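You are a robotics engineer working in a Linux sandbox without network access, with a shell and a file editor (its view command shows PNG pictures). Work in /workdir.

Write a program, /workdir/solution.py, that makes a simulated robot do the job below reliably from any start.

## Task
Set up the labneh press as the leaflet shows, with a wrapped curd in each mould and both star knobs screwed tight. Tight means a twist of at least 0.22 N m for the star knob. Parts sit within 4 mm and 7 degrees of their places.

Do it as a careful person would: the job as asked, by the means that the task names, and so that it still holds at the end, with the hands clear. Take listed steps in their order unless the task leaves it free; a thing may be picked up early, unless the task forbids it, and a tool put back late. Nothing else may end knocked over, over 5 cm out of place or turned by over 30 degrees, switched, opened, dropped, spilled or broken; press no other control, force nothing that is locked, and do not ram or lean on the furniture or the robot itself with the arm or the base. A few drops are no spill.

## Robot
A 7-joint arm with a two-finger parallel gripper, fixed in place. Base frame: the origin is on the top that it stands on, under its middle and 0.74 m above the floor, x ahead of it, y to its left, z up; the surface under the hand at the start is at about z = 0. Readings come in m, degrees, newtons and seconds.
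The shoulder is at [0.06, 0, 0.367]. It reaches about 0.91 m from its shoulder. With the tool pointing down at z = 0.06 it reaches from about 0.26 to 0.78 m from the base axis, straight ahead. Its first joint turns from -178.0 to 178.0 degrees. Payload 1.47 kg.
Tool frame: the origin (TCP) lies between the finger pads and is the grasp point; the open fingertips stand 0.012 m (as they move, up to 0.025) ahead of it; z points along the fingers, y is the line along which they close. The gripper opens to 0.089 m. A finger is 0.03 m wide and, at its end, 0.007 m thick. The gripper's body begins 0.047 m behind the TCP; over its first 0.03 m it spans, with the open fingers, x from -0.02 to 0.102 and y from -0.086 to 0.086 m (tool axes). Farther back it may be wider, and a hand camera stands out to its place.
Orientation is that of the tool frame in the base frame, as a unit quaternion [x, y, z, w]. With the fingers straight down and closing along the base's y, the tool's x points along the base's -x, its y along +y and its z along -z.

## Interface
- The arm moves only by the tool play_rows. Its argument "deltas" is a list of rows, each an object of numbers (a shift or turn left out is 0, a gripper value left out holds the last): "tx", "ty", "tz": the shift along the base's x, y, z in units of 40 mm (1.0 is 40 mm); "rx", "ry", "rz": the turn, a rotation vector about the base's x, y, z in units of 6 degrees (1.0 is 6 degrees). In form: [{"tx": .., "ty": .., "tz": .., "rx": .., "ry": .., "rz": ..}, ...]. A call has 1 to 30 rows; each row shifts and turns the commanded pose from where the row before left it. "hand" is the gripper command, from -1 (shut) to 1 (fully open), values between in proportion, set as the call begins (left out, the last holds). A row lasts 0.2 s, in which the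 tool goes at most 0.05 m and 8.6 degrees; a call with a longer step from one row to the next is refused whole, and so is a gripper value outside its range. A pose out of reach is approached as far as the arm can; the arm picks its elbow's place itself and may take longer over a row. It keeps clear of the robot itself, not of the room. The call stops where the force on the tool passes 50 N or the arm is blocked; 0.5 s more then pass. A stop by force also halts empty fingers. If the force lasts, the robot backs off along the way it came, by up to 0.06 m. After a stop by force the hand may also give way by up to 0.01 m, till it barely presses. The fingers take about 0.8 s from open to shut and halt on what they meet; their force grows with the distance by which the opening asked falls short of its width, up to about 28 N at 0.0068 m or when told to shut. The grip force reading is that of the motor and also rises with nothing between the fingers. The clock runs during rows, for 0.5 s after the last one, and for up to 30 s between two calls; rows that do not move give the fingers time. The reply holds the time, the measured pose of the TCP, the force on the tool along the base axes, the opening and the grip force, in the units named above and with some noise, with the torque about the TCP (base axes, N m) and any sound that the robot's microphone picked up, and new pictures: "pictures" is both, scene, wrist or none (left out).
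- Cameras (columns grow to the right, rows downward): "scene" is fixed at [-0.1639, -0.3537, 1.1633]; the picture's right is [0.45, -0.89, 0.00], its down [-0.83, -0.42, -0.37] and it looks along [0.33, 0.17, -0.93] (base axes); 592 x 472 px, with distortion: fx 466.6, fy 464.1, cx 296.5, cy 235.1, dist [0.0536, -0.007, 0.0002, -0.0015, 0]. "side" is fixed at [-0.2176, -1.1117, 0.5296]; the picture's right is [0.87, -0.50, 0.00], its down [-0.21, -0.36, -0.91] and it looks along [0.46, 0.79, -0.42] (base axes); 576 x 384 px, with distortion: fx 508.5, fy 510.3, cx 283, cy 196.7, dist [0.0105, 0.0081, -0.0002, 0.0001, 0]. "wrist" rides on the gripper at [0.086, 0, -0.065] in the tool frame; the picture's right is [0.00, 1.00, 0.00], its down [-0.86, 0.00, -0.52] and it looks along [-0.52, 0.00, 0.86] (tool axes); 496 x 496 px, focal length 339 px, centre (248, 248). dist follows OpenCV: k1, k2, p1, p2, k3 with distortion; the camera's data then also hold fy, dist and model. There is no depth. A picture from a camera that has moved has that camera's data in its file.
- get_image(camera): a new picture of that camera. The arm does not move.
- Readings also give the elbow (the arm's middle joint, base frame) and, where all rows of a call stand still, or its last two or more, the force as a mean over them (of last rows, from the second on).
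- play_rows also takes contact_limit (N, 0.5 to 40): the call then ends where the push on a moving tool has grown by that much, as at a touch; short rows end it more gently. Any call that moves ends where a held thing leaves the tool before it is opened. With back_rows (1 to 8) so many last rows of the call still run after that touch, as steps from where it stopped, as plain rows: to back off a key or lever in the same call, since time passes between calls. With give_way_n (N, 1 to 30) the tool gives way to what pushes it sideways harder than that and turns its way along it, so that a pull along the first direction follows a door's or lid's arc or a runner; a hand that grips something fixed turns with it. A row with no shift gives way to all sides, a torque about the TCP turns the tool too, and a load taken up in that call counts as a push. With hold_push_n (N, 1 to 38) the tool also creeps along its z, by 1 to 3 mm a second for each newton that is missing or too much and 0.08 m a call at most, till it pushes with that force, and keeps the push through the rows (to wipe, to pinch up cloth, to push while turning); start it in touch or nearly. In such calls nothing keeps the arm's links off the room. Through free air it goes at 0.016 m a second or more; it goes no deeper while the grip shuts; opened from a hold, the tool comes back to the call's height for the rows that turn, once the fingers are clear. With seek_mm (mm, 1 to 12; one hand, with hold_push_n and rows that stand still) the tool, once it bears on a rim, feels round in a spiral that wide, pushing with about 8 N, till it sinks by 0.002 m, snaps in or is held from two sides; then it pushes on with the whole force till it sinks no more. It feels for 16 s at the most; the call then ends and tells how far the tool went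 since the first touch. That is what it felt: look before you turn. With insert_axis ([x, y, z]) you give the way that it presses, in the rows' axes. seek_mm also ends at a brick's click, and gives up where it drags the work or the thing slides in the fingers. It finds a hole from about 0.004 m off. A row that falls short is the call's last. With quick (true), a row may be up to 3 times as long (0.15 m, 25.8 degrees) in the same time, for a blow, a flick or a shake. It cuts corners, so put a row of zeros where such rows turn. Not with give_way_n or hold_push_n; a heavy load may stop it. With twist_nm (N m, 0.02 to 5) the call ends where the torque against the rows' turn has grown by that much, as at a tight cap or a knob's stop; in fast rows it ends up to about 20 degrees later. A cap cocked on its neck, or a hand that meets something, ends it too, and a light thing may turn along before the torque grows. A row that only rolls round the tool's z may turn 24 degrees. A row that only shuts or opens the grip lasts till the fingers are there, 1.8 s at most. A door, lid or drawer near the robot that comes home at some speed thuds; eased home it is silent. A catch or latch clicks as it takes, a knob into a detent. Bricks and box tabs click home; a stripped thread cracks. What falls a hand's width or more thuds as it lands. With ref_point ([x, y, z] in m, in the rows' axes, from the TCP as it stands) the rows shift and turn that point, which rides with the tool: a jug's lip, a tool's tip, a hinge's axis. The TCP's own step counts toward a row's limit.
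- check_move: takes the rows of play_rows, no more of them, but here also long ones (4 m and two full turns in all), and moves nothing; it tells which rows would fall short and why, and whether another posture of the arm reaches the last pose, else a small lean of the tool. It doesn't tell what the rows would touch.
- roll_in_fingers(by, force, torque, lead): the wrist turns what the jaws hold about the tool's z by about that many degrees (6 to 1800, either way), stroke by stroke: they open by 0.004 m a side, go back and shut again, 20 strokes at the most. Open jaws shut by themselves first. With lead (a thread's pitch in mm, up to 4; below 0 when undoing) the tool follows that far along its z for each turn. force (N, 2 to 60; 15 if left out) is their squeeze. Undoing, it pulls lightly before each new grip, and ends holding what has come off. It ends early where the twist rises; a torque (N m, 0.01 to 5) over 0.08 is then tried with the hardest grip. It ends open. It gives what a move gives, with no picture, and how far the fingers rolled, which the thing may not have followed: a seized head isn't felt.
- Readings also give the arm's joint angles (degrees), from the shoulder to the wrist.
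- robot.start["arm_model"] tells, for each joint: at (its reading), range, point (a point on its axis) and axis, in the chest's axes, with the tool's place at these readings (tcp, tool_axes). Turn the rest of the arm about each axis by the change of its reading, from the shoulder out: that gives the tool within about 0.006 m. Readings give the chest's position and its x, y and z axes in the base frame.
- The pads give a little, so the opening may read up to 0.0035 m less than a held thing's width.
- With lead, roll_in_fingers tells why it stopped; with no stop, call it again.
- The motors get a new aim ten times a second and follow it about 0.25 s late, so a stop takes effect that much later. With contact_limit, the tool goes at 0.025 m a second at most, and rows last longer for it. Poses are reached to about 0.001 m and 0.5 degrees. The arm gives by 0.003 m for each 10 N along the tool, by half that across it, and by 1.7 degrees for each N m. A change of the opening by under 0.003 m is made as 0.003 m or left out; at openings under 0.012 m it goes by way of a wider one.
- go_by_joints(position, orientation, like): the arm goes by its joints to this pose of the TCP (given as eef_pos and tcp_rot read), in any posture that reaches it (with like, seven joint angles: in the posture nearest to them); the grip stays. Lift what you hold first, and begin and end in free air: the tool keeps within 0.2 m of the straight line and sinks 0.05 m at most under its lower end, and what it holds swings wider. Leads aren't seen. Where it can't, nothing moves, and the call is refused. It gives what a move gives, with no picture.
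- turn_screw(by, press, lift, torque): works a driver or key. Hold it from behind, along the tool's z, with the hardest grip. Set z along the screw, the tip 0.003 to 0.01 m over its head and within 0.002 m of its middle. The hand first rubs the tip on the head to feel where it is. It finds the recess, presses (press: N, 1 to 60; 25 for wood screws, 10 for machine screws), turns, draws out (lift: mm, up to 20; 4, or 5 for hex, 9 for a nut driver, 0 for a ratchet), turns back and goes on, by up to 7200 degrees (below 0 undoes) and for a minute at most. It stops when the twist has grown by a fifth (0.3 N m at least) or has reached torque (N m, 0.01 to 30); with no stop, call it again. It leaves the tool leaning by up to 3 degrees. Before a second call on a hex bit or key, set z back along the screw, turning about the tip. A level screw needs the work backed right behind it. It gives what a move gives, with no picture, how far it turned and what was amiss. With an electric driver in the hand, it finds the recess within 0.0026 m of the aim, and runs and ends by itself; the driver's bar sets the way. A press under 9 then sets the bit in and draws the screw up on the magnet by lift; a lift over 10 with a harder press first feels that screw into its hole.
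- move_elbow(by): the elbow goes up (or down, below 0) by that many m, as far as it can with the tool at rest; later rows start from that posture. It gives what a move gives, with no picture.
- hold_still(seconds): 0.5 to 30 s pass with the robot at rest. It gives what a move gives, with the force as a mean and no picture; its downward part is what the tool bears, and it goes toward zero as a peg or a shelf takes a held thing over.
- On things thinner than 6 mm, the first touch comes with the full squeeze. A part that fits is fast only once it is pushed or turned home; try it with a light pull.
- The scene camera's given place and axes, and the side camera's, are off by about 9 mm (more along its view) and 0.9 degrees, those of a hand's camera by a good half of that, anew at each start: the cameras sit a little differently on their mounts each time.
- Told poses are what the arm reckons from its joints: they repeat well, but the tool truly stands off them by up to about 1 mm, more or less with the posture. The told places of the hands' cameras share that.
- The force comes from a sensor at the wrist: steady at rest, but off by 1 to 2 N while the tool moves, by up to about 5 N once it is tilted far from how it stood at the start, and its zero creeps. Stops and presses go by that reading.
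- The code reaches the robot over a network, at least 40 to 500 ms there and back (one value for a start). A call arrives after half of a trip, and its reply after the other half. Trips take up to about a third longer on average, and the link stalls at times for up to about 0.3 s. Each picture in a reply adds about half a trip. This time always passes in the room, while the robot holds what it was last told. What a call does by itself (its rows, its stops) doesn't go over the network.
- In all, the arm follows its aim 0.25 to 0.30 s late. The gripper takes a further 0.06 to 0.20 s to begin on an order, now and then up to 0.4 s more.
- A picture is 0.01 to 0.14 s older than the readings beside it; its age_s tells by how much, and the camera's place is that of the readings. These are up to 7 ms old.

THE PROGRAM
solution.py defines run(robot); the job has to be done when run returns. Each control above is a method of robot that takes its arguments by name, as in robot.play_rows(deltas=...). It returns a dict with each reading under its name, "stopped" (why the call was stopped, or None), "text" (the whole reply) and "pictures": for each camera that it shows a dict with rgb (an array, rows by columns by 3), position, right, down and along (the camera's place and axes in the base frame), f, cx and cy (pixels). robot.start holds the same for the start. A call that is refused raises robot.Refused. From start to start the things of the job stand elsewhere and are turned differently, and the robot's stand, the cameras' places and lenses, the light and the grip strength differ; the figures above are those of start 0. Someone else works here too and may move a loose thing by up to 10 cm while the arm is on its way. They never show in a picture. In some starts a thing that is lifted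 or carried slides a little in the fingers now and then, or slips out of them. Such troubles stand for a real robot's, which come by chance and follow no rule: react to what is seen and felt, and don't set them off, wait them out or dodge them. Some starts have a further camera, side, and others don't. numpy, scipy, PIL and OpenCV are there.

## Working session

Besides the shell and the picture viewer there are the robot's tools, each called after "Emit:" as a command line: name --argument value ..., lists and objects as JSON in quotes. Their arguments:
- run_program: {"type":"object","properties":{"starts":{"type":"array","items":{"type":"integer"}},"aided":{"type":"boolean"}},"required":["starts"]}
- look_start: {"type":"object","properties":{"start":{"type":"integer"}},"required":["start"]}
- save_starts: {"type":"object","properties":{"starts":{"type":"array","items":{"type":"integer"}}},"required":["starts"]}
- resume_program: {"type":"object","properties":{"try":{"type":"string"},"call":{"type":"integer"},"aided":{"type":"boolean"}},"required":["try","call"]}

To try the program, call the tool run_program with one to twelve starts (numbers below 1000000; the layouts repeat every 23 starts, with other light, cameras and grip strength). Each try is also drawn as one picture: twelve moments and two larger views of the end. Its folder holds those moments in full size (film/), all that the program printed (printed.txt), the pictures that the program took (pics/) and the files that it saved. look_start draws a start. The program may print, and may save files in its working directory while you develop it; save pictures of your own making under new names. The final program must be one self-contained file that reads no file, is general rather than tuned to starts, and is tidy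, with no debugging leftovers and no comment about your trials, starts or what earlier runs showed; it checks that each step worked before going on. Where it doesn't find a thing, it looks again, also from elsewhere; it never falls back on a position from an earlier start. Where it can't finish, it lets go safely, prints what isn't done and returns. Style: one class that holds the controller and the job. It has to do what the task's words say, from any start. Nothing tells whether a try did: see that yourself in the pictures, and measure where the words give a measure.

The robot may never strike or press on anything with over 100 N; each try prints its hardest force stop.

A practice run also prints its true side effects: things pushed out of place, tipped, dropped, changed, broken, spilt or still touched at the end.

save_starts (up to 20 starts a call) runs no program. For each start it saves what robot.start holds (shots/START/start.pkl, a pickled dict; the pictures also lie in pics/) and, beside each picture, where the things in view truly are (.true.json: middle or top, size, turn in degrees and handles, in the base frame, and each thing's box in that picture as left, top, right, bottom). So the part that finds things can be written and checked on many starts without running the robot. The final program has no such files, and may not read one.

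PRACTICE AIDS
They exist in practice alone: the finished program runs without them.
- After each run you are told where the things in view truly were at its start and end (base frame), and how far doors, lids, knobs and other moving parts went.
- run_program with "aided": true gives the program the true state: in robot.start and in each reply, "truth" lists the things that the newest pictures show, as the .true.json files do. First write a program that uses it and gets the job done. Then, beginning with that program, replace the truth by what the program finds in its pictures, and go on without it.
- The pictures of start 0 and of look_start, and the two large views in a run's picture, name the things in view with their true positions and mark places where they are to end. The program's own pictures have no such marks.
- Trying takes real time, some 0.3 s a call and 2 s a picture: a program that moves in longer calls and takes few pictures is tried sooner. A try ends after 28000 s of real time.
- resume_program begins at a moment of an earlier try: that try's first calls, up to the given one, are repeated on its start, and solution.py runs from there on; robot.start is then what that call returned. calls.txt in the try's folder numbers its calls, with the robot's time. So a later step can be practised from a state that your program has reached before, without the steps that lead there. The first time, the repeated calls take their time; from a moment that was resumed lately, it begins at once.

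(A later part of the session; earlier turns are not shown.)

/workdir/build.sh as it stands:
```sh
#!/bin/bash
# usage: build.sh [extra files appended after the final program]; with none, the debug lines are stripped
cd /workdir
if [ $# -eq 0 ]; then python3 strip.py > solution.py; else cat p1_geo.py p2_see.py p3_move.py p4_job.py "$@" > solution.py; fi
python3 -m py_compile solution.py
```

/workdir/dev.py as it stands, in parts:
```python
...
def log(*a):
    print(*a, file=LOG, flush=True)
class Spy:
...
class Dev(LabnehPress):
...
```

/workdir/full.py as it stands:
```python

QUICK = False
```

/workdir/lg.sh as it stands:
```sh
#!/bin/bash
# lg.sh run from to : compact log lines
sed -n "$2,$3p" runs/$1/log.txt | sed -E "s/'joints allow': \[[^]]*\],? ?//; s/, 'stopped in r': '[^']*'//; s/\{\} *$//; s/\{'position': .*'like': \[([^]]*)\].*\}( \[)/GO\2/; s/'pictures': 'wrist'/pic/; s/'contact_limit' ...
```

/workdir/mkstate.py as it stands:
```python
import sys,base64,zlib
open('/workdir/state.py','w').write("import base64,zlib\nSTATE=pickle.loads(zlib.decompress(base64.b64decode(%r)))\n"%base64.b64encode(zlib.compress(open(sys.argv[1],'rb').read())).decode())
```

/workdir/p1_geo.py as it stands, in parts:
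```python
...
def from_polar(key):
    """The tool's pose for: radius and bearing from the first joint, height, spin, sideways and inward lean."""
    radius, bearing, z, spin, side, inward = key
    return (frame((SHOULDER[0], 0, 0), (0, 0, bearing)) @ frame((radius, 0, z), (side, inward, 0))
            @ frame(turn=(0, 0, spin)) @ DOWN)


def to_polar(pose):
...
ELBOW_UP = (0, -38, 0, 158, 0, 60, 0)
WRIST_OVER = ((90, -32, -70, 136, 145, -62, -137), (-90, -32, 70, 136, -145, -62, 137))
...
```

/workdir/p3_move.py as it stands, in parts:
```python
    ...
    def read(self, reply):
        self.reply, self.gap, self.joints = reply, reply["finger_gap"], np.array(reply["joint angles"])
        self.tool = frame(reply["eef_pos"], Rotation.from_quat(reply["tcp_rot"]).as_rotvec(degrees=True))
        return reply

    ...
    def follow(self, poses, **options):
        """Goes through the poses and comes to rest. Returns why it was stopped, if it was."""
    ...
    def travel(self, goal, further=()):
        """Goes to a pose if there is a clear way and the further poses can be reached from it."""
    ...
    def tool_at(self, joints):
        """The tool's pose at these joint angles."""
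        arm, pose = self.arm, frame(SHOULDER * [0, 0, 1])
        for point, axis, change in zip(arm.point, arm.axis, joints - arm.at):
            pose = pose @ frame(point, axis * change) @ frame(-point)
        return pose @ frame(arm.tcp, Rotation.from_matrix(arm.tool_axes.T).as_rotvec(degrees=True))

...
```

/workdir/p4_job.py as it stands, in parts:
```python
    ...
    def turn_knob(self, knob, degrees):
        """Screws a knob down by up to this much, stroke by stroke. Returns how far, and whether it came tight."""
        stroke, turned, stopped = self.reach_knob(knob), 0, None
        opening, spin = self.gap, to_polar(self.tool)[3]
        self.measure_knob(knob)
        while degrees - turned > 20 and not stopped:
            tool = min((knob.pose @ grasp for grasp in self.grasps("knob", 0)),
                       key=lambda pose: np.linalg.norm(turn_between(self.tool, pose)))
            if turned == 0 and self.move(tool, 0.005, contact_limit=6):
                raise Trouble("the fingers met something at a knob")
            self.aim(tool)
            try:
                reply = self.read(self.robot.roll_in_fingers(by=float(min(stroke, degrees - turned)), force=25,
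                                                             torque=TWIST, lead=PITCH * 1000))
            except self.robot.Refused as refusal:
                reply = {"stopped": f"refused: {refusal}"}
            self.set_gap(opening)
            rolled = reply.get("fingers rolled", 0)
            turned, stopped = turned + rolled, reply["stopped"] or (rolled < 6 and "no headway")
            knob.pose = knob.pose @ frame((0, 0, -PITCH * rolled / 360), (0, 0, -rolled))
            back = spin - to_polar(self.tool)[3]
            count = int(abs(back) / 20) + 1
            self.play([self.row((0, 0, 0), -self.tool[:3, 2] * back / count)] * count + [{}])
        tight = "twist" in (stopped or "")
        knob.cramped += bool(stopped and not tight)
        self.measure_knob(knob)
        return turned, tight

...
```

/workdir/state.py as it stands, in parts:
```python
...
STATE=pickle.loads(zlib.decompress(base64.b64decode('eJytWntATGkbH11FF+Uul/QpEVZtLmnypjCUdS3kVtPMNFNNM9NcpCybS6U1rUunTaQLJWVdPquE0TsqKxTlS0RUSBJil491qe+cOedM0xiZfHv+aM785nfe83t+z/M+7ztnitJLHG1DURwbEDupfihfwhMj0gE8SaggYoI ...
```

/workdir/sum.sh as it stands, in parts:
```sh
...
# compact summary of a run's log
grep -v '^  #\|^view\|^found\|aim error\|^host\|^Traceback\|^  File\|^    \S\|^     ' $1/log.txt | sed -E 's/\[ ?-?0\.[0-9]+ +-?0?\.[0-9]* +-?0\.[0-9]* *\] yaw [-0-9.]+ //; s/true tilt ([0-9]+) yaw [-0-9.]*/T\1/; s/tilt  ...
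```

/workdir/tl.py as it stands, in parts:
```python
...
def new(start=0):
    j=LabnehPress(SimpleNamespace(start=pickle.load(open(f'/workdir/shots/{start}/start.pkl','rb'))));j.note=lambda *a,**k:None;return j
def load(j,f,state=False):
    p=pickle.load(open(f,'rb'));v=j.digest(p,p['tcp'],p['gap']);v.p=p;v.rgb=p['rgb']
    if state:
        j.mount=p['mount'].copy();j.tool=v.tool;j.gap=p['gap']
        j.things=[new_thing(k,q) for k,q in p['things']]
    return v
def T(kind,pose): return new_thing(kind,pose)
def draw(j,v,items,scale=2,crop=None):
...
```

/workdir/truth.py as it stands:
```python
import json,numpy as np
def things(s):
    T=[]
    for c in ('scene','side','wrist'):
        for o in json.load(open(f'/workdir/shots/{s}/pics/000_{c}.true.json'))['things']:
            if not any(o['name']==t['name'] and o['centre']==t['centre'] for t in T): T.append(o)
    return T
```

```bash
cd /workdir && ./lg.sh 018_start1 683 1082 | grep 'roll0\|^knob' | sed -E 's/fingers roll/r/; s/the twist at the wrist rose to the torque asked for/TW/; s/ g 0\.0[0-9]+ [0-9.]+//; s/.stops so far.: 1//; s/tilt 0.0//; s/true tilt 0//; s/.strokes.: //; s/roll0 \{.by.: //' | cut -c1-140 | sed -n '1,52p'; python3 - <<'E'
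import pickle,glob
last=None
for f in sorted(glob.glob('/workdir/runs/018_start1/v*.pkl'))[70:]:
    p=pickle.load(open(f,'rb'));T=p['truth'];T=T['things'] if isinstance(T,dict) else T
    for o in T or []:
        if 'base' in o['name'] and (o['centre'],o['yaw'])!=last: last=(o['centre'],o['yaw']);print(f[-7:-4],last,end='; ')
E
```

```text
knob knob [ 0.1768 -0.2974 0.1434] yaw 54.7  q 0.90 err [0.8 1.6 2.4]  yaw 24.0
 #525 t1060 180.0 } [0.1762 -0.2983 0.1735] F [0.2 -0.4 -0.4] q [10 -63 -80 153 -70 71 -13] { 'r': 180.0 3}
 #531 t1077 180.0 } [0.1749 -0.2988 0.1732] F [0.1 -0.5 -0.2] q [-29 -15 -43 158 -18 35 130] { 'r': 180.0 2}
 #535 t1092 180.0 } [0.1754 -0.2986 0.1729] F [0.2 -0.1 -0.2] q [-42 -13 -28 158 -11 34 124] { 'r': 180.0 2}
 #541 t1110 180.0 } [0.1749 -0.2987 0.1725] F [-0.1 -0.2 0.0] q [-49 -12 -21 158 -8 34 122] { 'r': 180.0 2}
 #546 t1126 180.0 } [0.175 -0.2989 0.1712] F [-0.1 -0.2 0.0] q [-52 -12 -18 159 -7 33 121] { 'r': 180.0 2}
 #550 t1141 180.0 } [0.1749 -0.2989 0.1709] F [0.0 -0.4 -0.3] q [-52 -12 -18 158 -7 33 121] { 'r': 180.0 2}
 #556 t1159 180.0 } [0.1746 -0.2988 0.1706] F [0.2 -0.5 0.1] q [-54 -12 -16 159 -6 33 121] { 'r': 180.0 2}
knob knob [ 0.1764 -0.2977 0.1382] yaw -124.6  q 0.86 err [0.4 1.3 1.2]  yaw -155.0
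knob knob [ 0.1762 -0.2974 0.1382] yaw -124.4  q 0.95 err [0.2 1.6 1.2]  yaw -155.0
 #568 t1188 180.0 } [0.1758 -0.2986 0.1687] F [0.4 -0.3 -0.3] q [-54 -11 -16 159 -5 32 120] { 'r': 180.0 2}
 #572 t1202 180.0 } [0.1759 -0.2989 0.1681] F [0.1 -0.6 0.0] q [-54 -11 -15 159 -5 32 120] { 'r': 180.0 2}
 #578 t1221 180.0 } [0.1757 -0.2987 0.1678] F [0.3 -0.5 -0.1] q [-55 -11 -15 159 -5 32 119] { 'r': 180.0 2}
 #584 t1239 180.0 } [0.1768 -0.2986 0.1673] F [0.2 -0.2 -0.3] q [-56 -11 -14 159 -5 32 119] { 'r': 180.0 2}
 #590 t1258 180.0 } [0.1751 -0.2987 0.1667] F [0.0 -0.4 0.0] q [-56 -10 -14 159 -5 32 119] { 'r': 180.0 2}
 #596 t1276 153.0823 } [0.1755 -0.299 0.1651] F [0.1 -0.4 -0.3] q [-52 -10 -18 159 -6 31 93] { 'r': 153.0 2}
knob knob [ 0.176 -0.2975 0.1343] yaw -97.6  q 0.84 err [0. 1.5 1.3]  yaw -128.0
knob knob [ 0.1974 -0.0982 0.1446] yaw 25.1  q 0.79 err [-0.6 0.8 2.6]  yaw 54.0
 #662 t1429 180.0 } [0.1982 -0.0995 0.1748] F [0.2 -0.3 -0.7] q [0 -79 -57 182 -57 78 96] { 'r': 180.0 2}
 #668 t1447 180.0 } [0.1976 -0.0998 0.1737] F [-0.1 -0.4 -0.6] q [3 -85 -62 181 -62 84 99] { 'r': 180.0 2}
 #673 t1464 180.0 } [0.1985 -0.1008 0.1742] F [0.2 -0.5 -0.5] q [2 -81 -59 181 -59 81 98] { 'r': 180.0 2}
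 #677 t1478 180.0 } [0.1976 -0.1 0.1732] F [0.1 -0.5 -0.6] q [4 -86 -63 181 -63 86 100] { 'r': 180.0 2}
 #683 t1497 180.0 } [0.1982 -0.0997 0.1719] F [0.4 -0.4 -0.2] q [3 -82 -61 181 -61 82 98] { 'r': 180.0 2}
 #687 t1511 180.0 } [0.198 -0.0997 0.1718] F [0.3 -0.3 -0.5] q [4 -86 -64 181 -64 86 100] { 'r': 180.0 2}
 #691 t1526 180.0 } [0.1982 -0.0997 0.1715] F [0.1 0.0 -0.4] q [0 -78 -58 182 -58 78 96] { 'r': 180.0 2}
knob knob [ 0.197 -0.0987 0.1393] yaw -155.5  q 0.83 err [-1. 0.3 1.3]  yaw -127.0
knob knob [ 0.1971 -0.0985 0.1386] yaw -155.8  q 0.88 err [-0.9 0.5 0.6]  yaw -127.0
 #703 t1573 180.0 } [0.1973 -0.0996 0.1678] F [0.1 -0.3 -0.2] q [6 -90 -68 181 -68 90 107] {'stopped': 'TW' 'stops 
knob knob [ 0.1967 -0.0978 0.1385] yaw 95.1  q 0.84 err [-0.3 1.2 1.5]  yaw 124.0
knob knob [ 0.1968 -0.0979 0.139 ] yaw 95.1  q 0.91 err [-0.2 1.1 2. ]  yaw 124.0
 #714 t1609 180.0 } [0.1962 -0.0993 0.1705] F [0.0 -0.4 0.1] q [6 -93 -67 181 -67 92 62] {'stopped': 'TW' 'stops so
knob knob [ 0.1961 -0.0969 0.1396] yaw 56.6  q 0.52 err [1.1 1.1 2.6]  yaw 80.0
knob knob [ 0.1951 -0.0967 0.1397] yaw 50.9  q 0.87 err [0.1 1.3 2.7]  yaw 80.0
 #725 t1640 180.0 } [0.195 -0.0974 0.1706] F [-0.1 -1.1 -0.4] q [7 -95 -68 181 -68 94 -24] {'stopped': 'TW' 'stops 
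knob knob [ 0.1938 -0.0962 0.1397] yaw 45.1  q 0.66 err [-0.2 1.8 2.7]  yaw 77.0
knob knob [ 0.1936 -0.0963 0.1393] yaw 48.4  q 0.94 err [-0.4 1.7 2.3]  yaw 77.0
 #737 t1690 180.0 } [0.1918 -0.0995 0.1703] F [0.1 -0.6 0.3] q [5 -93 -67 181 -67 93 127] {'stopped': 'TW' 'stops s
knob knob [ 0.1925 -0.096 0.1393] yaw -44.2  q 0.78 err [-0.5 2. 2.3]  yaw -16.0
knob knob [ 0.1918 -0.0964 0.1391] yaw -44.8  q 0.86 err [-1.2 1.6 2.1]  yaw -16.0
 #749 t1723 180.0 } [0.1924 -0.0964 0.1697] F [0.4 -0.9 0.3] q [8 -100 -70 181 -70 99 -45] {'stopped': 'TW' 'stops 
knob knob [ 0.1906 -0.0967 0.1385] yaw -50.2  q 0.82 err [-0.4 0.3 1.5]  yaw -21.0
knob knob [ 0.1906 -0.0964 0.1366] yaw -50.4  q 0.84 err [-0.4 0.6 -0.4]  yaw -21.0
 #789 t1800 180.0 } [0.1913 -0.0976 0.1676] F [0.5 -0.4 0.1] q [41 -32 -58 164 138 -42 -97] {'stopped': 'TW' 'stops
knob knob [ 0.1907 -0.0961 0.1374] yaw 165.9  q 0.81 err [-0.3 0.9 0.4]  yaw -105.0
knob knob [ 0.1906 -0.0961 0.1383] yaw 165.5  q 0.91 err [-0.4 0.9 1.3]  yaw -105.0
 #799 t1829 180.0 } [0.1911 -0.0972 0.1696] F [0.2 -0.6 0.1] q [60 -65 -69 170 115 -69 -160] {'stopped': 'TW' 'stop
knob knob [ 0.1904 -0.0961 0.1382] yaw 165.2  q 0.85 err [-0.6 0.9 1.2]  yaw -106.0
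knob knob [ 0.1903 -0.0961 0.1383] yaw 165.2  q 0.93 err [-0.7 0.9 1.3]  yaw -106.0
 #809 t1857 180.0 } [0.1909 -0.097 0.1694] F [0.7 -0.3 -0.2] q [59 -62 -68 170 117 -66 -154] {'stopped': 'TW' 'stop
knob knob [ 0.19 -0.096 0.1383] yaw 157.7  q 0.87 err [-1. 1. 1.3]  yaw -113.0
knob knob [ 0.1899 -0.0958 0.1381] yaw 157.3  q 0.90 err [-1.1 1.2 1.1]  yaw -113.0
 #819 t1896 180.0 } [0.19 -0.097 0.1676] F [0.2 -0.3 0.3] q [53 -49 -65 168 123 -55 -120] {'stopped': 'TW' 'stops s
071 ([0.187, -0.199, 0.072], -96.0); 107 ([0.187, -0.199, 0.072], -97.0); 109 ([0.187, -0.199, 0.072], -96.0); 111 ([0.186, -0.198, 0.072], -96.0); 113 ([0.185, -0.198, 0.072], -96.0); 115 ([0.185, -0.198, 0.072], -95.0); 117 ([0.184, -0.197, 0.072], -95.0); 119 ([0.183, -0.197, 0.072], -95.0); 123 ([0.183, -0.197, 0.072], -94.0); 133 ([0.182, -0.195, 0.072], -94.0); 134 ([0.251, -0.211, 0.072], -123.0); 174 ([0.254, -0.206, 0.072], -128.0); 191 ([0.254, -0.206, 0.072], -129.0); 
```

```bash
cd /workdir && sed -n '250,262p' runs/018_start2/calls.txt | cut -c1-150; ls runs/018_start2/state*; python3 - <<'E'
from truth import things
import numpy as np
for s in range(23):
    b=[o for o in things(s) if 'base' in o['name']]
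    if not b: print(s,None);continue
    b=b[0];c=np.array(b['centre'][:2])-[.06,0];u=np.array([np.cos(np.radians(b['yaw'])),np.sin(np.radians(b['yaw']))])
    r=sorted((round(float(np.linalg.norm(c+k*.1*u)),3),int(np.degrees(np.arctan2(*(c+k*.1*u)[::-1])))) for k in (1,-1))
    print(s,r,end='; ')
E
```

```text
250 472.4 s check_move
251 472.9 s check_move
252 473.7 s check_move
253 474.4 s check_move
254 475.1 s check_move
255 475.5 s check_move
256 480.1 s play_rows
257 481.0 s go_by_joints
258 481.9 s play_rows
259 482.1 s check_move
260 482.2 s check_move
261 482.4 s check_move
262 482.6 s check_move
runs/018_start2/state.pkl
runs/018_start2/state051.pkl
runs/018_start2/state075.pkl
runs/018_start2/state095.pkl
runs/018_start2/state114.pkl
runs/018_start2/state136.pkl
runs/018_start2/state158.pkl
runs/018_start2/state175.pkl
runs/018_start2/state194.pkl
runs/018_start2/state217.pkl
runs/018_start2/state235.pkl
runs/018_start2/state300_rec.pkl
runs/018_start2/state383_rec.pkl
runs/018_start2/state466_rec.pkl
runs/018_start2/state549_rec.pkl
runs/018_start2/state632_rec.pkl
runs/018_start2/state715_rec.pkl
runs/018_start2/state798_rec.pkl
0 [(0.374, -93), (0.486, -71)]; 1 [(0.17, -35), (0.32, -68)]; 2 [(0.184, -92), (0.349, -66)]; 3 [(0.209, 1), (0.233, 55)]; 4 [(0.276, -94), (0.385, -64)]; 5 [(0.287, -108), (0.317, -70)]; 6 [(0.294, 7), (0.49, 0)]; 7 [(0.42, -2), (0.589, -15)]; 8 [(0.255, -87), (0.325, -49)]; 9 [(0.237, 14), (0.276, 59)]; 10 [(0.251, -99), (0.253, -53)]; 11 [(0.292, 3), (0.386, 34)]; 12 [(0.333, -92), (0.52, -82)]; 13 [(0.225, -89), (0.366, -60)]; 14 [(0.465, -30), (0.506, -7)]; 15 [(0.353, -64), (0.541, -73)]; 16 [(0.202, -105), (0.238, -51)]; 17 [(0.191, -74), (0.39, -78)]; 18 [(0.306, -76), (0.489, -88)]; 19 [(0.307, -20), (0.506, -17)]; 20 [(0.226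, -68), (0.418, -78)]; 21 [(0.341, -104), (0.36, -71)]; 22 [(0.351, -64), (0.53, -76)]; 
```

```bash
cd /workdir && ./lg.sh 018_start3 70 80 200; ./lg.sh 018_start3 168 345 | grep -v '^ #\|^view' | sed -E 's/true tilt/T/; s/ yaw [-0-9.]*$//' | cut -c1-130 | head -50
```

```text
 #51 t102 play1 {pic} [0.2687 0.1151 0.091] F [-0.1 0.0 -1.4] g 0.0027 22.6 q [-8 -5 44 175 21 10 -97] 
view 15
 supports 0.43 0.85 0.86
held tray [0.231 0.0985 0.0543] yaw -67.6 tilt 0.4 q 0.85 err [-0.1 -0.5 -0.7] true tilt 1 yaw 113.0
 slide [-0.15 0.05 1.39] [0. 0.3 0.26]
host base [0.2314 0.0982 0. ] yaw 112.5 tilt 0.0 q 0.96 err [0.4 0.2 0.5] true tilt 0 yaw -68.0
 host change [ 0.07 -0.03 0.02] 0.96
 #52 t103 play4 [0.2686 0.115 0.0908] F [-0.2 0.0 -1.7] g 0.0027 22.4 q [-8 -5 44 175 21 9 -97] {'stopped': "stopped in row 1: the arm was blocked (arm near the robot's body); the" 'stops so far': 1 '
TROUBLE the arm was stopped: stopped in row 1: the arm was blocked (arm near the robot's body); the commanded pose is now the measured one
 truth [([0.231 0.099 0.065] 1)] tool [0.2686 0.115 0.0908]
 #54 t104 play4 [0.2688 0.1152 0.0913] F [0.0 -0.1 -1.6] g 0.0027 22.5 q [-7 -6 44 175 21 10 -98] {'stops so far': 1}
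==== install mould state 109
hover mould [0.7555 0.31 0. ] yaw -0.0 tilt 0.0 q 0.98 err [-0.5 -1. 0. ] T 0
held mould [0.7554 0.3102 0.0013] yaw 0.1 tilt 0.3 q 0.90 err [-0.7 -0.9 1.3] T 0
 bias [ 0.48 -0.07 -1.22] [ 0. 0.77 -0.16]
 supports 0.9 0.92 0.92
held mould [0.7555 0.3103 0.0442] yaw -0.0 tilt 0.1 q 0.92 err [ 0.4 -0.8 -0.8] T 0
 slide [-0.15 0.03 0.39] [-0. 0.58 -0.09]
study mould [0.497 0.1097 0.0564] yaw -15.4 tilt 179.2 q 0.95 err [ 0.4 -0.3 0.4] T 0
hover mould [0.4958 0.1092 0.0564] yaw -15.4 tilt 179.2 q 0.68 err [-0.8 -0.8 0.4] T 0
held mould [0.4965 0.1092 0.0575] yaw -8.7 tilt 179.0 q 0.94 err [0. 0.3 1.5] T 0
 bias [-0.14 -0.14 -1.09] [0. 0.32 0.19]
 supports 0.94 0.91 0.91
held mould [0.4968 0.1094 0.1014] yaw 21.6 tilt 179.5 q 0.91 err [ 0. -0.5 1.4] T 0
 slide [ 0.39 -0.01 -0.92] [-0. -0.3 -0.03]
study mould [0.5792 0.0512 0.0291] yaw -39.5 tilt 90.1 q 0.93 err [1. 0.3 0. ] T 90
hover mould [0.5786 0.051 0.0291] yaw -39.5 tilt 90.1 q 0.87 err [0.5 0.1 0. ] T 90
held mould [0.5795 0.0517 0.0297] yaw -39.4 tilt 90.8 q 0.83 err [ 0.4 -0.1 0.4] T 90
 bias [-0.56 -0.11 -0.22] [-0. -0.68 -0.06]
 supports 0.73 0.72 0.59
held mould [0.5791 0.0516 0.0742] yaw -39.5 tilt 90.1 q 0.72 err [-0.1 0.7 0.1] T 90
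 slide [ 0.03 0.02 -0. ] [ 0. 0.01 -0.02]
study mould [0.5567 0.0688 0.0565] yaw 87.4 tilt 179.0 q 0.92 err [ 1.1 -0.4 0.5] T 0
hover mould [0.5555 0.0685 0.0565] yaw 87.4 tilt 179.0 q 0.63 err [-0. -0.7 0.5] T 0
held mould [0.5555 0.0679 0.0571] yaw 162.1 tilt 178.5 q 0.87 err [ 0.2 -1. 1.1] T 0
 bias [-0.7 -0.09 -0.3 ] [-0. 0.66 -0.29]
 supports 0.84 0.92 0.92
held mould [0.556 0.0678 0.1014] yaw 141.2 tilt 178.7 q 0.92 err [-0.4 -0.2 0.4] T 0
 slide [-0.08 -0.03 -0.22] [-0. 0.37 -0.12]
TROUBLE the mould has slipped from the fingers
 truth [([0.595 0.058 0.028] 0) ([0.217 0.135 0.056] 0)] tool [0.5547 0.0736 0.0817]
candidate mould [0.5958 0.0583 0. ] yaw -0.0 tilt 0.0 q 0.86 err [0.8 0.3 0. ] T 0
study mould [0.5952 0.0579 0.0564] yaw 13.7 tilt 179.2 q 0.96 err [ 0.6 -0.1 0.4] T 0
hover mould [0.5942 0.0574 0.0564] yaw 13.7 tilt 179.2 q 0.79 err [-0.4 -0.5 0.4] T 0
held mould [0.5941 0.0574 0.0575] yaw 43.1 tilt 178.3 q 0.92 err [-0.1 -0.3 1.5] T 0
 bias [-0.54 -0.19 -0.95] [ 0. 0.77 -0.06]
 supports 0.87 0.9 0.9
held mould [0.5944 0.0573 0.102 ] yaw -27.6 tilt 179.5 q 0.90 err [-0.4 -0.8 0. ] T 0
 slide [ 0.12 0.07 -0.09] [ 0. -0.53 -0.22]
```

```bash
cd /workdir && python3 mkstate.py runs/018_start2/state300_rec.pkl && cat > exp.py <<'E'
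def resume(robot):
    j = Dev.__new__(Dev); j.__dict__.update(STATE); j.robot = Spy(robot); j.read(robot.start); return j
def run(robot):
    j = resume(robot); r = j.robot
    def go(pose, like=None, tag=''):
        k = dict(position=pose[:3, 3].tolist(), orientation=Rotation.from_matrix(pose[:3, :3]).as_quat().tolist())
        if like is not None: k['like'] = list(map(float, like))
        try:
            j.read(r.go_by_joints(**k)); log('OK', tag, j.joints.round()); return True
        except r.Refused as e:
            log('REFUSED', tag, e)
    try:
        az = -92
        E0 = np.add(ELBOW_UP, np.eye(7)[0] * az)
        W = [np.add(w, np.eye(7)[0] * az) for w in WRIST_OVER]
        def back():
            if j.joints[5] < 0 or abs(j.joints[4]) > 30:
                if not go(j.tool_at(E0), E0, 'back direct'):
                    poses = [j.tool_at(q) for q in np.linspace(j.joints, E0, 40)[1:]]
                    log('back rows', j.follow(poses), j.joints.round())
        go(j.tool_at(W[0]), W[0], 'direct'); back()
        go(from_polar((.184, az, .17, 0, 0, 0)), None, 'free'); log(j.travel(from_polar((.27, az, .27, 0, 0, 0)))); back()
        go(from_polar((.184, az, .2, -45, 0, 0)), W[0], 'hover like'); log(j.travel(from_polar((.27, az, .27, 0, 0, 0)))); back()
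        poses = [j.tool_at(q) for q in np.linspace(j.joints, W[0], 40)[1:]]
        log([to_polar(p).round(2) for p in poses[::5]])
        for k in range(0, 39, 10):
            log('rows', j.follow(poses[k:k + 10]), j.joints.round())
        poses = [j.tool_at(q) for q in np.linspace(j.joints, E0, 40)[1:]]
        log('back rows', j.follow(poses), j.joints.round())
    except Exception:
        log(traceback.format_exc())
E
./build.sh full.py dev.py state.py exp.py
```

```text
(no output)
```

Emit:
resume_program --try "018_start2" --call 258

```text
start 2: the program ran to its end; ended at 508 s after 13 calls; force stops 0; side effects: press collar1 is still touched; picture: runs/019_start2/film.png
truly, at the start (base frame, m): press base middle [0.126, -0.252, 0.072], turned -43.0 degrees; whey tray middle [0.444, -0.229, 0.01], turned 172.0 degrees; press bar middle [0.35, 0.325, 0.009], turned 64.0 degrees; cheese mould middle [0.157, 0.265, 0.028], turned -116.0 degrees; wrapped curd middle [0.289, -0.533, 0.02], turned -95.0 degrees; wooden plunger middle [0.317, -0.013, 0.017], turned 165.0 degrees; thrust collar middle [0.182, -0.456, 0.005], turned -60.0 degrees; cheese mould middle [0.411, -0.081, 0.028], turned -36.0 degrees; wrapped curd middle [0.433, -0.514, 0.02], turned -179.0 degrees; wooden plunger middle [0.401, 0.102, 0.017], turned -55.0 degrees; thrust collar middle [0.425, -0.401, 0.005], turned -83.0 degrees; star knob middle [0.435, -0.62, 0.011], turned -114.0 degrees; star knob middle [0.256, -0.455, 0.011], turned -152.0 degrees; slate board middle [0.35, -0.415, 0.004], turned -90.0 degrees
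truly, at the end (base frame, m): press base middle [0.126, -0.252, 0.072], turned -43.0 degrees; whey tray middle [0.126, -0.253, 0.034], turned 137.0 degrees; press bar middle [0.126, -0.251, 0.115], turned -43.0 degrees; cheese mould middle [0.154, -0.279, 0.056], turned 80.0 degrees; wrapped curd middle [0.1, -0.227, 0.052], turned -108.0 degrees; wooden plunger middle [0.153, -0.28, 0.089], turned 92.0 degrees; thrust collar middle [0.199, -0.32, 0.129], turned -58.0 degrees; cheese mould middle [0.099, -0.227, 0.056], turned -94.0 degrees; wrapped curd middle [0.154, -0.28, 0.052], turned 166.0 degrees; wooden plunger middle [0.098, -0.227, 0.089], turned 171.0 degrees; thrust collar middle [0.051, -0.273, 0.256], turned -175.0 degrees; star knob middle [0.435, -0.62, 0.011], turned -114.0 degrees; star knob middle [0.256, -0.455, 0.011], turned -152.0 degrees; slate board middle [0.35, -0.415, 0.004], turned -90.0 degrees
```

```bash
cd /workdir; d=$(ls -d runs/* | tail -1); grep -v '^  #' $d/log.txt | cut -c1-600
```

```text
REFUSED direct it found no way there; nothing moved
REFUSED free it found no way there; nothing moved
True
REFUSED hover like it found no way there; nothing moved
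True
[array([  0.29, -88.7 ,   0.28,  -1.08,   4.03,  -3.67]), array([  0.37, -80.31,   0.34,  -1.49,  18.08, -24.59]), array([  0.43, -80.75,   0.4 ,  -0.12,  25.32, -43.28]), array([  0.47, -85.54,   0.43,  -1.41,  26.14, -55.74]), array([  0.48, -91.36,   0.42,  -5.18,  20.41, -59.15]), array([  0.46, -95.86,   0.37,  -7.77,  11.61, -52.  ]), array([  0.41, -97.89,   0.31,  -6.6 ,   3.93, -35.94]), array([  0.32, -96.6 ,   0.27,  -2.36,  -0.57, -14.14])]
rows None [-83. -34.  -5. 152.  50.  34. -44.]
rows None [-69. -28. -18. 145.  88.  10. -78.]
rows None [-106.  -27.   13.  160.   46.    9.  -30.]
rows None [-120.  -42.   26.  159.   18.   62.  -16.]
back rows None [-119.  -42.   25.  158.   19.   63.  -16.]
```

```bash
cd /workdir; cat > exp.py <<'E'
def resume(robot):
    j = Dev.__new__(Dev); j.__dict__.update(STATE); j.robot = Spy(robot); j.read(robot.start); return j
def run(robot):
    j = resume(robot); r = j.robot
    def steer(target, key, tag):
        for n in range(8):
            change = target - j.joints
            if abs(change[key]).max() < 10: break
            change *= min(1, 30 / abs(change).max())
            fix = j.tool @ np.linalg.inv(j.tool_at(j.joints))
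            s = j.follow([fix @ j.tool_at(j.joints + change * k / 8) for k in range(1, 9)])
            log(tag, j.joints.round(), to_polar(j.tool).round(2), s or '')
    try:
        az = -92
        E0 = np.add(ELBOW_UP, np.eye(7)[0] * az)
        for sign in (1, -1):
            m = np.array([sign, 1, sign, 1, sign, 1, sign]); b = np.eye(7)[0] * az
            steer(np.array([15, -30, -15, 145, 105, 25, -95]) * m + b, [4, 5], 'A')
            q = j.joints.copy(); q[5] = -35; steer(q, [5], 'B')
            steer(np.array(WRIST_OVER[0]) * m + b, [4, 5], 'C')
            log(j.travel(from_polar((.27, az, .27, -30 * sign, 0, 0))), j.joints.round())
            log(j.travel(from_polar((.184, az, .2, -30 * sign, 0, 0)), [from_polar((.17, az, .135, -30 * sign, 0, 0))]), j.joints.round())
            log(j.travel(from_polar((.27, az, .27, 0, 0, 0))), j.joints.round())
            steer(np.array([15, -30, -15, 145, 75, -25, -65]) * m + b, [4, 5], 'a')
            q = j.joints.copy(); q[5] = 35; steer(q, [5], 'b')
            steer(E0, [4, 5], 'c')
            log(j.travel(from_polar((.27, az, .27, 0, 0, 0))), j.joints.round())
    except Exception:
        log(traceback.format_exc())
E
./build.sh full.py dev.py state.py exp.py
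```

```text
(no output)
```

Emit:
resume_program --try "018_start2" --call 258

```text
start 2: the program ran to its end; ended at 626 s after 61 calls; force stops 0; side effects: press collar1 is still touched; picture: runs/020_start2/film.png
truly, at the start (base frame, m): press base middle [0.126, -0.252, 0.072], turned -43.0 degrees; whey tray middle [0.444, -0.229, 0.01], turned 172.0 degrees; press bar middle [0.35, 0.325, 0.009], turned 64.0 degrees; cheese mould middle [0.157, 0.265, 0.028], turned -116.0 degrees; wrapped curd middle [0.289, -0.533, 0.02], turned -95.0 degrees; wooden plunger middle [0.317, -0.013, 0.017], turned 165.0 degrees; thrust collar middle [0.182, -0.456, 0.005], turned -60.0 degrees; cheese mould middle [0.411, -0.081, 0.028], turned -36.0 degrees; wrapped curd middle [0.433, -0.514, 0.02], turned -179.0 degrees; wooden plunger middle [0.401, 0.102, 0.017], turned -55.0 degrees; thrust collar middle [0.425, -0.401, 0.005], turned -83.0 degrees; star knob middle [0.435, -0.62, 0.011], turned -114.0 degrees; star knob middle [0.256, -0.455, 0.011], turned -152.0 degrees; slate board middle [0.35, -0.415, 0.004], turned -90.0 degrees
truly, at the end (base frame, m): press base middle [0.126, -0.252, 0.072], turned -43.0 degrees; whey tray middle [0.126, -0.253, 0.034], turned 137.0 degrees; press bar middle [0.126, -0.251, 0.115], turned -43.0 degrees; cheese mould middle [0.154, -0.279, 0.056], turned 80.0 degrees; wooden plunger middle [0.153, -0.28, 0.089], turned 92.0 degrees; thrust collar middle [0.199, -0.32, 0.129], turned -58.0 degrees; cheese mould middle [0.099, -0.227, 0.056], turned -94.0 degrees; wooden plunger middle [0.098, -0.227, 0.089], turned 171.0 degrees; thrust collar middle [0.05, -0.27, 0.247], turned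 -175.0 degrees; star knob middle [0.435, -0.62, 0.011], turned -114.0 degrees; star knob middle [0.256, -0.455, 0.011], turned -152.0 degrees; slate board middle [0.35, -0.415, 0.004], turned -90.0 degrees
```

```bash
cd /workdir; d=$(ls -d runs/* | tail -1); grep -v '^  #[0-9]* t' $d/log.txt | sed -E 's/ +/ /g; s/\. / /g' | cut -c1-200
```

```text
A [-87 -36 -5 154 29 50 -26.] [ 0.35 -79.52 0.33 -2.27 21.63 -18.9 ] 
A [-85 -33 -8 151 60 41 -54.] [ 0.42 -78.97 0.4 0.23 32.29 -42.38] 
A [-80 -31 -12 147 90 31 -82.] [ 0.47 -84.22 0.46 0.8 34.71 -62.12] 
A [-80 -30 -12 145 105 26 -94.] [ 0.48 -87.47 0.47 -1.71 31.4 -69 ] 
B [-85 -30 -8 146 102 -1 -89.] [ 0.46 -102.96 0.43 -4.59 12.21 -61.69] 
B [-81 -30 -11 146 103 -31 -92.] [ 0.42 -118.28 0.43 -4.84 -5 -57.52] 
C [ -65 -26 -24 140 129 -37 -118.] [ 0.39 -112.46 0.36 -5.01 -4.31 -40.1 ] 
C [ -47 -24 -39 136 146 -45 -137.] [ 0.34 -104.3 0.32 -4.07 -2.1 -23.21] 
C [ -28 -22 -55 135 154 -52 -148.] [ 0.29 -97.23 0.29 -1.71 -0.08 -8.45] 
True [ -20 -13 -63 133 165 -54 -132.]
True [ -29 -24 -49 156 153 -43 -113.]
True [ -6 -26 -69 135 151 -58 -144.]
a [ -37 -25 -46 138 126 -43 -118.] [ 0.38 -107.74 0.32 -3.19 -4.56 -31.69] 
a [-55 -29 -32 142 94 -35 -86.] [ 0.46 -113.38 0.42 -7.19 -2.76 -56.77] 
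a [-58 -33 -28 143 78 -34 -73.] [ 0.48 -113.27 0.5 -7.48 0.08 -69.61] 
b [-66 -31 -23 142 84 -0 -77.] [ 0.49 -97.69 0.48 -3.35 19.32 -64.82] 
b [-57 -34 -30 143 77 28 -72.] [ 0.47 -80.12 0.49 2.51 40.88 -60.06] 
c [-84 -33 -8 148 54 46 -49.] [ 0.41 -76.12 0.42 1.97 33.26 -38.76] 
c [-96 -36 3 153 29 56 -26.] [ 0.33 -79.93 0.33 -2.44 19.15 -14.83] 
c [-107 -39 14 158 10 61 -9.] [ 0.27 -91.89 0.28 0.19 -0.24 -0.09] 
c [-107 -39 14 158 10 61 -8.] [ 0.27 -92.05 0.28 -0.22 -0.24 -0.08] 
True [-106 -39 14 159 10 59 -9.]
A [-120 -40 27 156 -8 48 9.] [ 0.33 -104.7 0.32 3.55 -21.07 -15.13] 
A [-132 -44 38 154 -20 35 22.] [ 0.39 -106.52 0.38 2.23 -32.39 -32.68] 
A [-139 -48 44 154 -26 23 31.] [ 0.42 -103.82 0.42 -0.25 -37.16 -45.45] 
A [-142 -51 46 154 -27 14 34.] [ 0.44 -100.4 0.45 -1.43 -37.81 -52.8 ] 
A [-140 -52 46 154 -27 10 36.] [ 0.45 -97.69 0.46 -2.45 -36.99 -56.23] 
A [-138 -51 45 154 -26 9 36.] [ 0.45 -95.79 0.47 -3.08 -35.58 -57.36] 
A [-138 -51 44 154 -26 7 36.] [ 0.45 -94.56 0.47 -3.15 -34.34 -58.16] 
A [-137 -50 44 154 -26 7 36.] [ 0.45 -93.62 0.46 -3.97 -34.35 -57.6 ] 
B [-136 -50 44 154 -25 -23 35.] [ 0.48 -80.35 0.54 2.44 -24.46 -78.75] 
B [-135 -49 44 154 -24 -35 34.] [ 0.47 -74.82 0.57 6.32 -19.68 -87.51] 
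C [-128 -34 42 154 -36 -31 34.] [ 0.49 -71.51 0.47 9.17 -8.47 -72.93] 
C [-116 -24 30 153 -54 -27 44.] [ 0.48 -68.68 0.41 8.41 -0.65 -62.6 ] 
C [-104 -19 15 148 -87 -25 72.] [ 0.46 -67.83 0.38 7.8 5.1 -53.69] 
C [-114 -20 20 142 -119 -32 104.] [ 0.41 -70.8 0.35 6.68 6.9 -42.94] 
C [-129 -20 31 137 -140 -40 129.] [ 0.36 -77.19 0.32 5.51 5.48 -28.49] 
C [-141 -18 43 135 -156 -48 148.] [ 0.31 -84.14 0.3 3.46 2.14 -14.35] 
C [-148 -15 50 134 -164 -53 160.] [ 0.28 -88.7 0.28 0.89 0.55 -4.46] 
C [-151 -12 53 134 -168 -54 165.] [ 0.27 -90.04 0.27 -0.28 0.48 -0.65] 
True [-146 -8 49 132 -172 -53 141.]
True [-143 -18 41 155 -162 -41 124.]
True [-154 -11 56 133 -169 -53 167.]
a [-138 -15 42 136 -143 -44 139.] [ 0.34 -75.11 0.29 -3.23 8.16 -20.29] 
a [-121 -20 28 139 -118 -35 111.] [ 0.42 -69.01 0.36 0.78 7.22 -42.78] 
a [-112 -27 19 143 -90 -28 81.] [ 0.47 -69.01 0.45 5.78 2.85 -61.6 ] 
a [-114 -31 20 145 -75 -28 67.] [ 0.48 -70.86 0.5 7.71 -0.06 -69.91] 
b [-106 -29 14 144 -80 6 70.] [ 0.49 -86.18 0.47 3.58 -18.94 -62.05] 
b [-112 -31 18 145 -76 36 67.] [ 0.46 -104.21 0.46 -0.06 -38.88 -55.23] 
c [-103 -33 10 150 -47 46 41.] [ 0.4 -107.18 0.39 1.76 -31.1 -33.02] 
c [-89 -37 -3 155 -21 56 19.] [ 0.31 -101.53 0.31 2.83 -14.41 -9.93] 
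c [-88 -38 -4 158 -3 60 2.] [ 0.27 -91.93 0.28 -0.17 -0.25 0.24] 
True [-88 -38 -4 160 -3 58 2.]
```

```bash
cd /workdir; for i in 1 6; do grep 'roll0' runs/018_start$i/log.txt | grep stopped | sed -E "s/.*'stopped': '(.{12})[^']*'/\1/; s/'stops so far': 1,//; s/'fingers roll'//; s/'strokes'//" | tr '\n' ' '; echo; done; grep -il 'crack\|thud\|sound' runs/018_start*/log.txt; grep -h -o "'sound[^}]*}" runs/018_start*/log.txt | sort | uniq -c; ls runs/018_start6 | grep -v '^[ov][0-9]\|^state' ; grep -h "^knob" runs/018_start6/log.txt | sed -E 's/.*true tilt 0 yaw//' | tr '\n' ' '
```

```text
the twist at,  : 119.0, : 3} the twist at,  : 61.0, : 3} the twist at,  : 17.0, : 2} the twist at,  : 102.0, : 4} the twist at,  : 17.0, : 2} the twist at,  : 115.0, : 4} the twist at,  : 1.0, : 2} the twist at,  : 21.0, : 2} the twist at,  : 58.0, : 4} 
the twist at, : 1.0, : 2} the twist at, : 1.0, : 2} the twist at, : 1.0, : 2} the twist at, : 1.0, : 2} the twist at, : 1.0, : 2} the twist at, : 1.0, : 2} the twist at, : 1.0, : 2} the twist at, : 1.0, : 2} the twist at, : 1.0, : 2} the twist at, : 1.0, : 2} the twist at, : 1.0, : 2} the twist at, : 1.0, : 2} 
calls.txt
film
film.png
log.txt
pics
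printed.txt
rec127.jpg
rec178.jpg
rec480.jpg
rec675.jpg
solution.py
 -158.0  22.0  22.0  128.0  -22.0  157.0  157.0  158.0  158.0  155.0  155.0  149.0  149.0  145.0  145.0  141.0  141.0  139.0  139.0  136.0  136.0  134.0  134.0  132.0  132.0  130.0  130.0  126.0  132.0  130.0 
```

```bash
cd /workdir && grep -n 'supports 0.25 0.25' -B2 runs/018_start1/log.txt | grep view; cat > a.py <<'E'
from tl import *
import re
L=open('runs/018_start1/log.txt').read().split('supports 0.25 0.25')[0]
ns=[int(x) for x in re.findall(r'view (\d+)',L)[-2:]];print(ns)
j=new(1);ims=[]
for n in ns:
    v=load(j,f'runs/018_start1/v{n:03d}.pkl',True)
    k,ih=v.p['held'];t=T(k,v.tool@ih)
    ims.append(draw(j,v,[t],3,600))
cv2.imwrite('pics/a.png',np.hstack(ims))
E
python3 a.py
```

```text
819-view 98
[97, 98]
```

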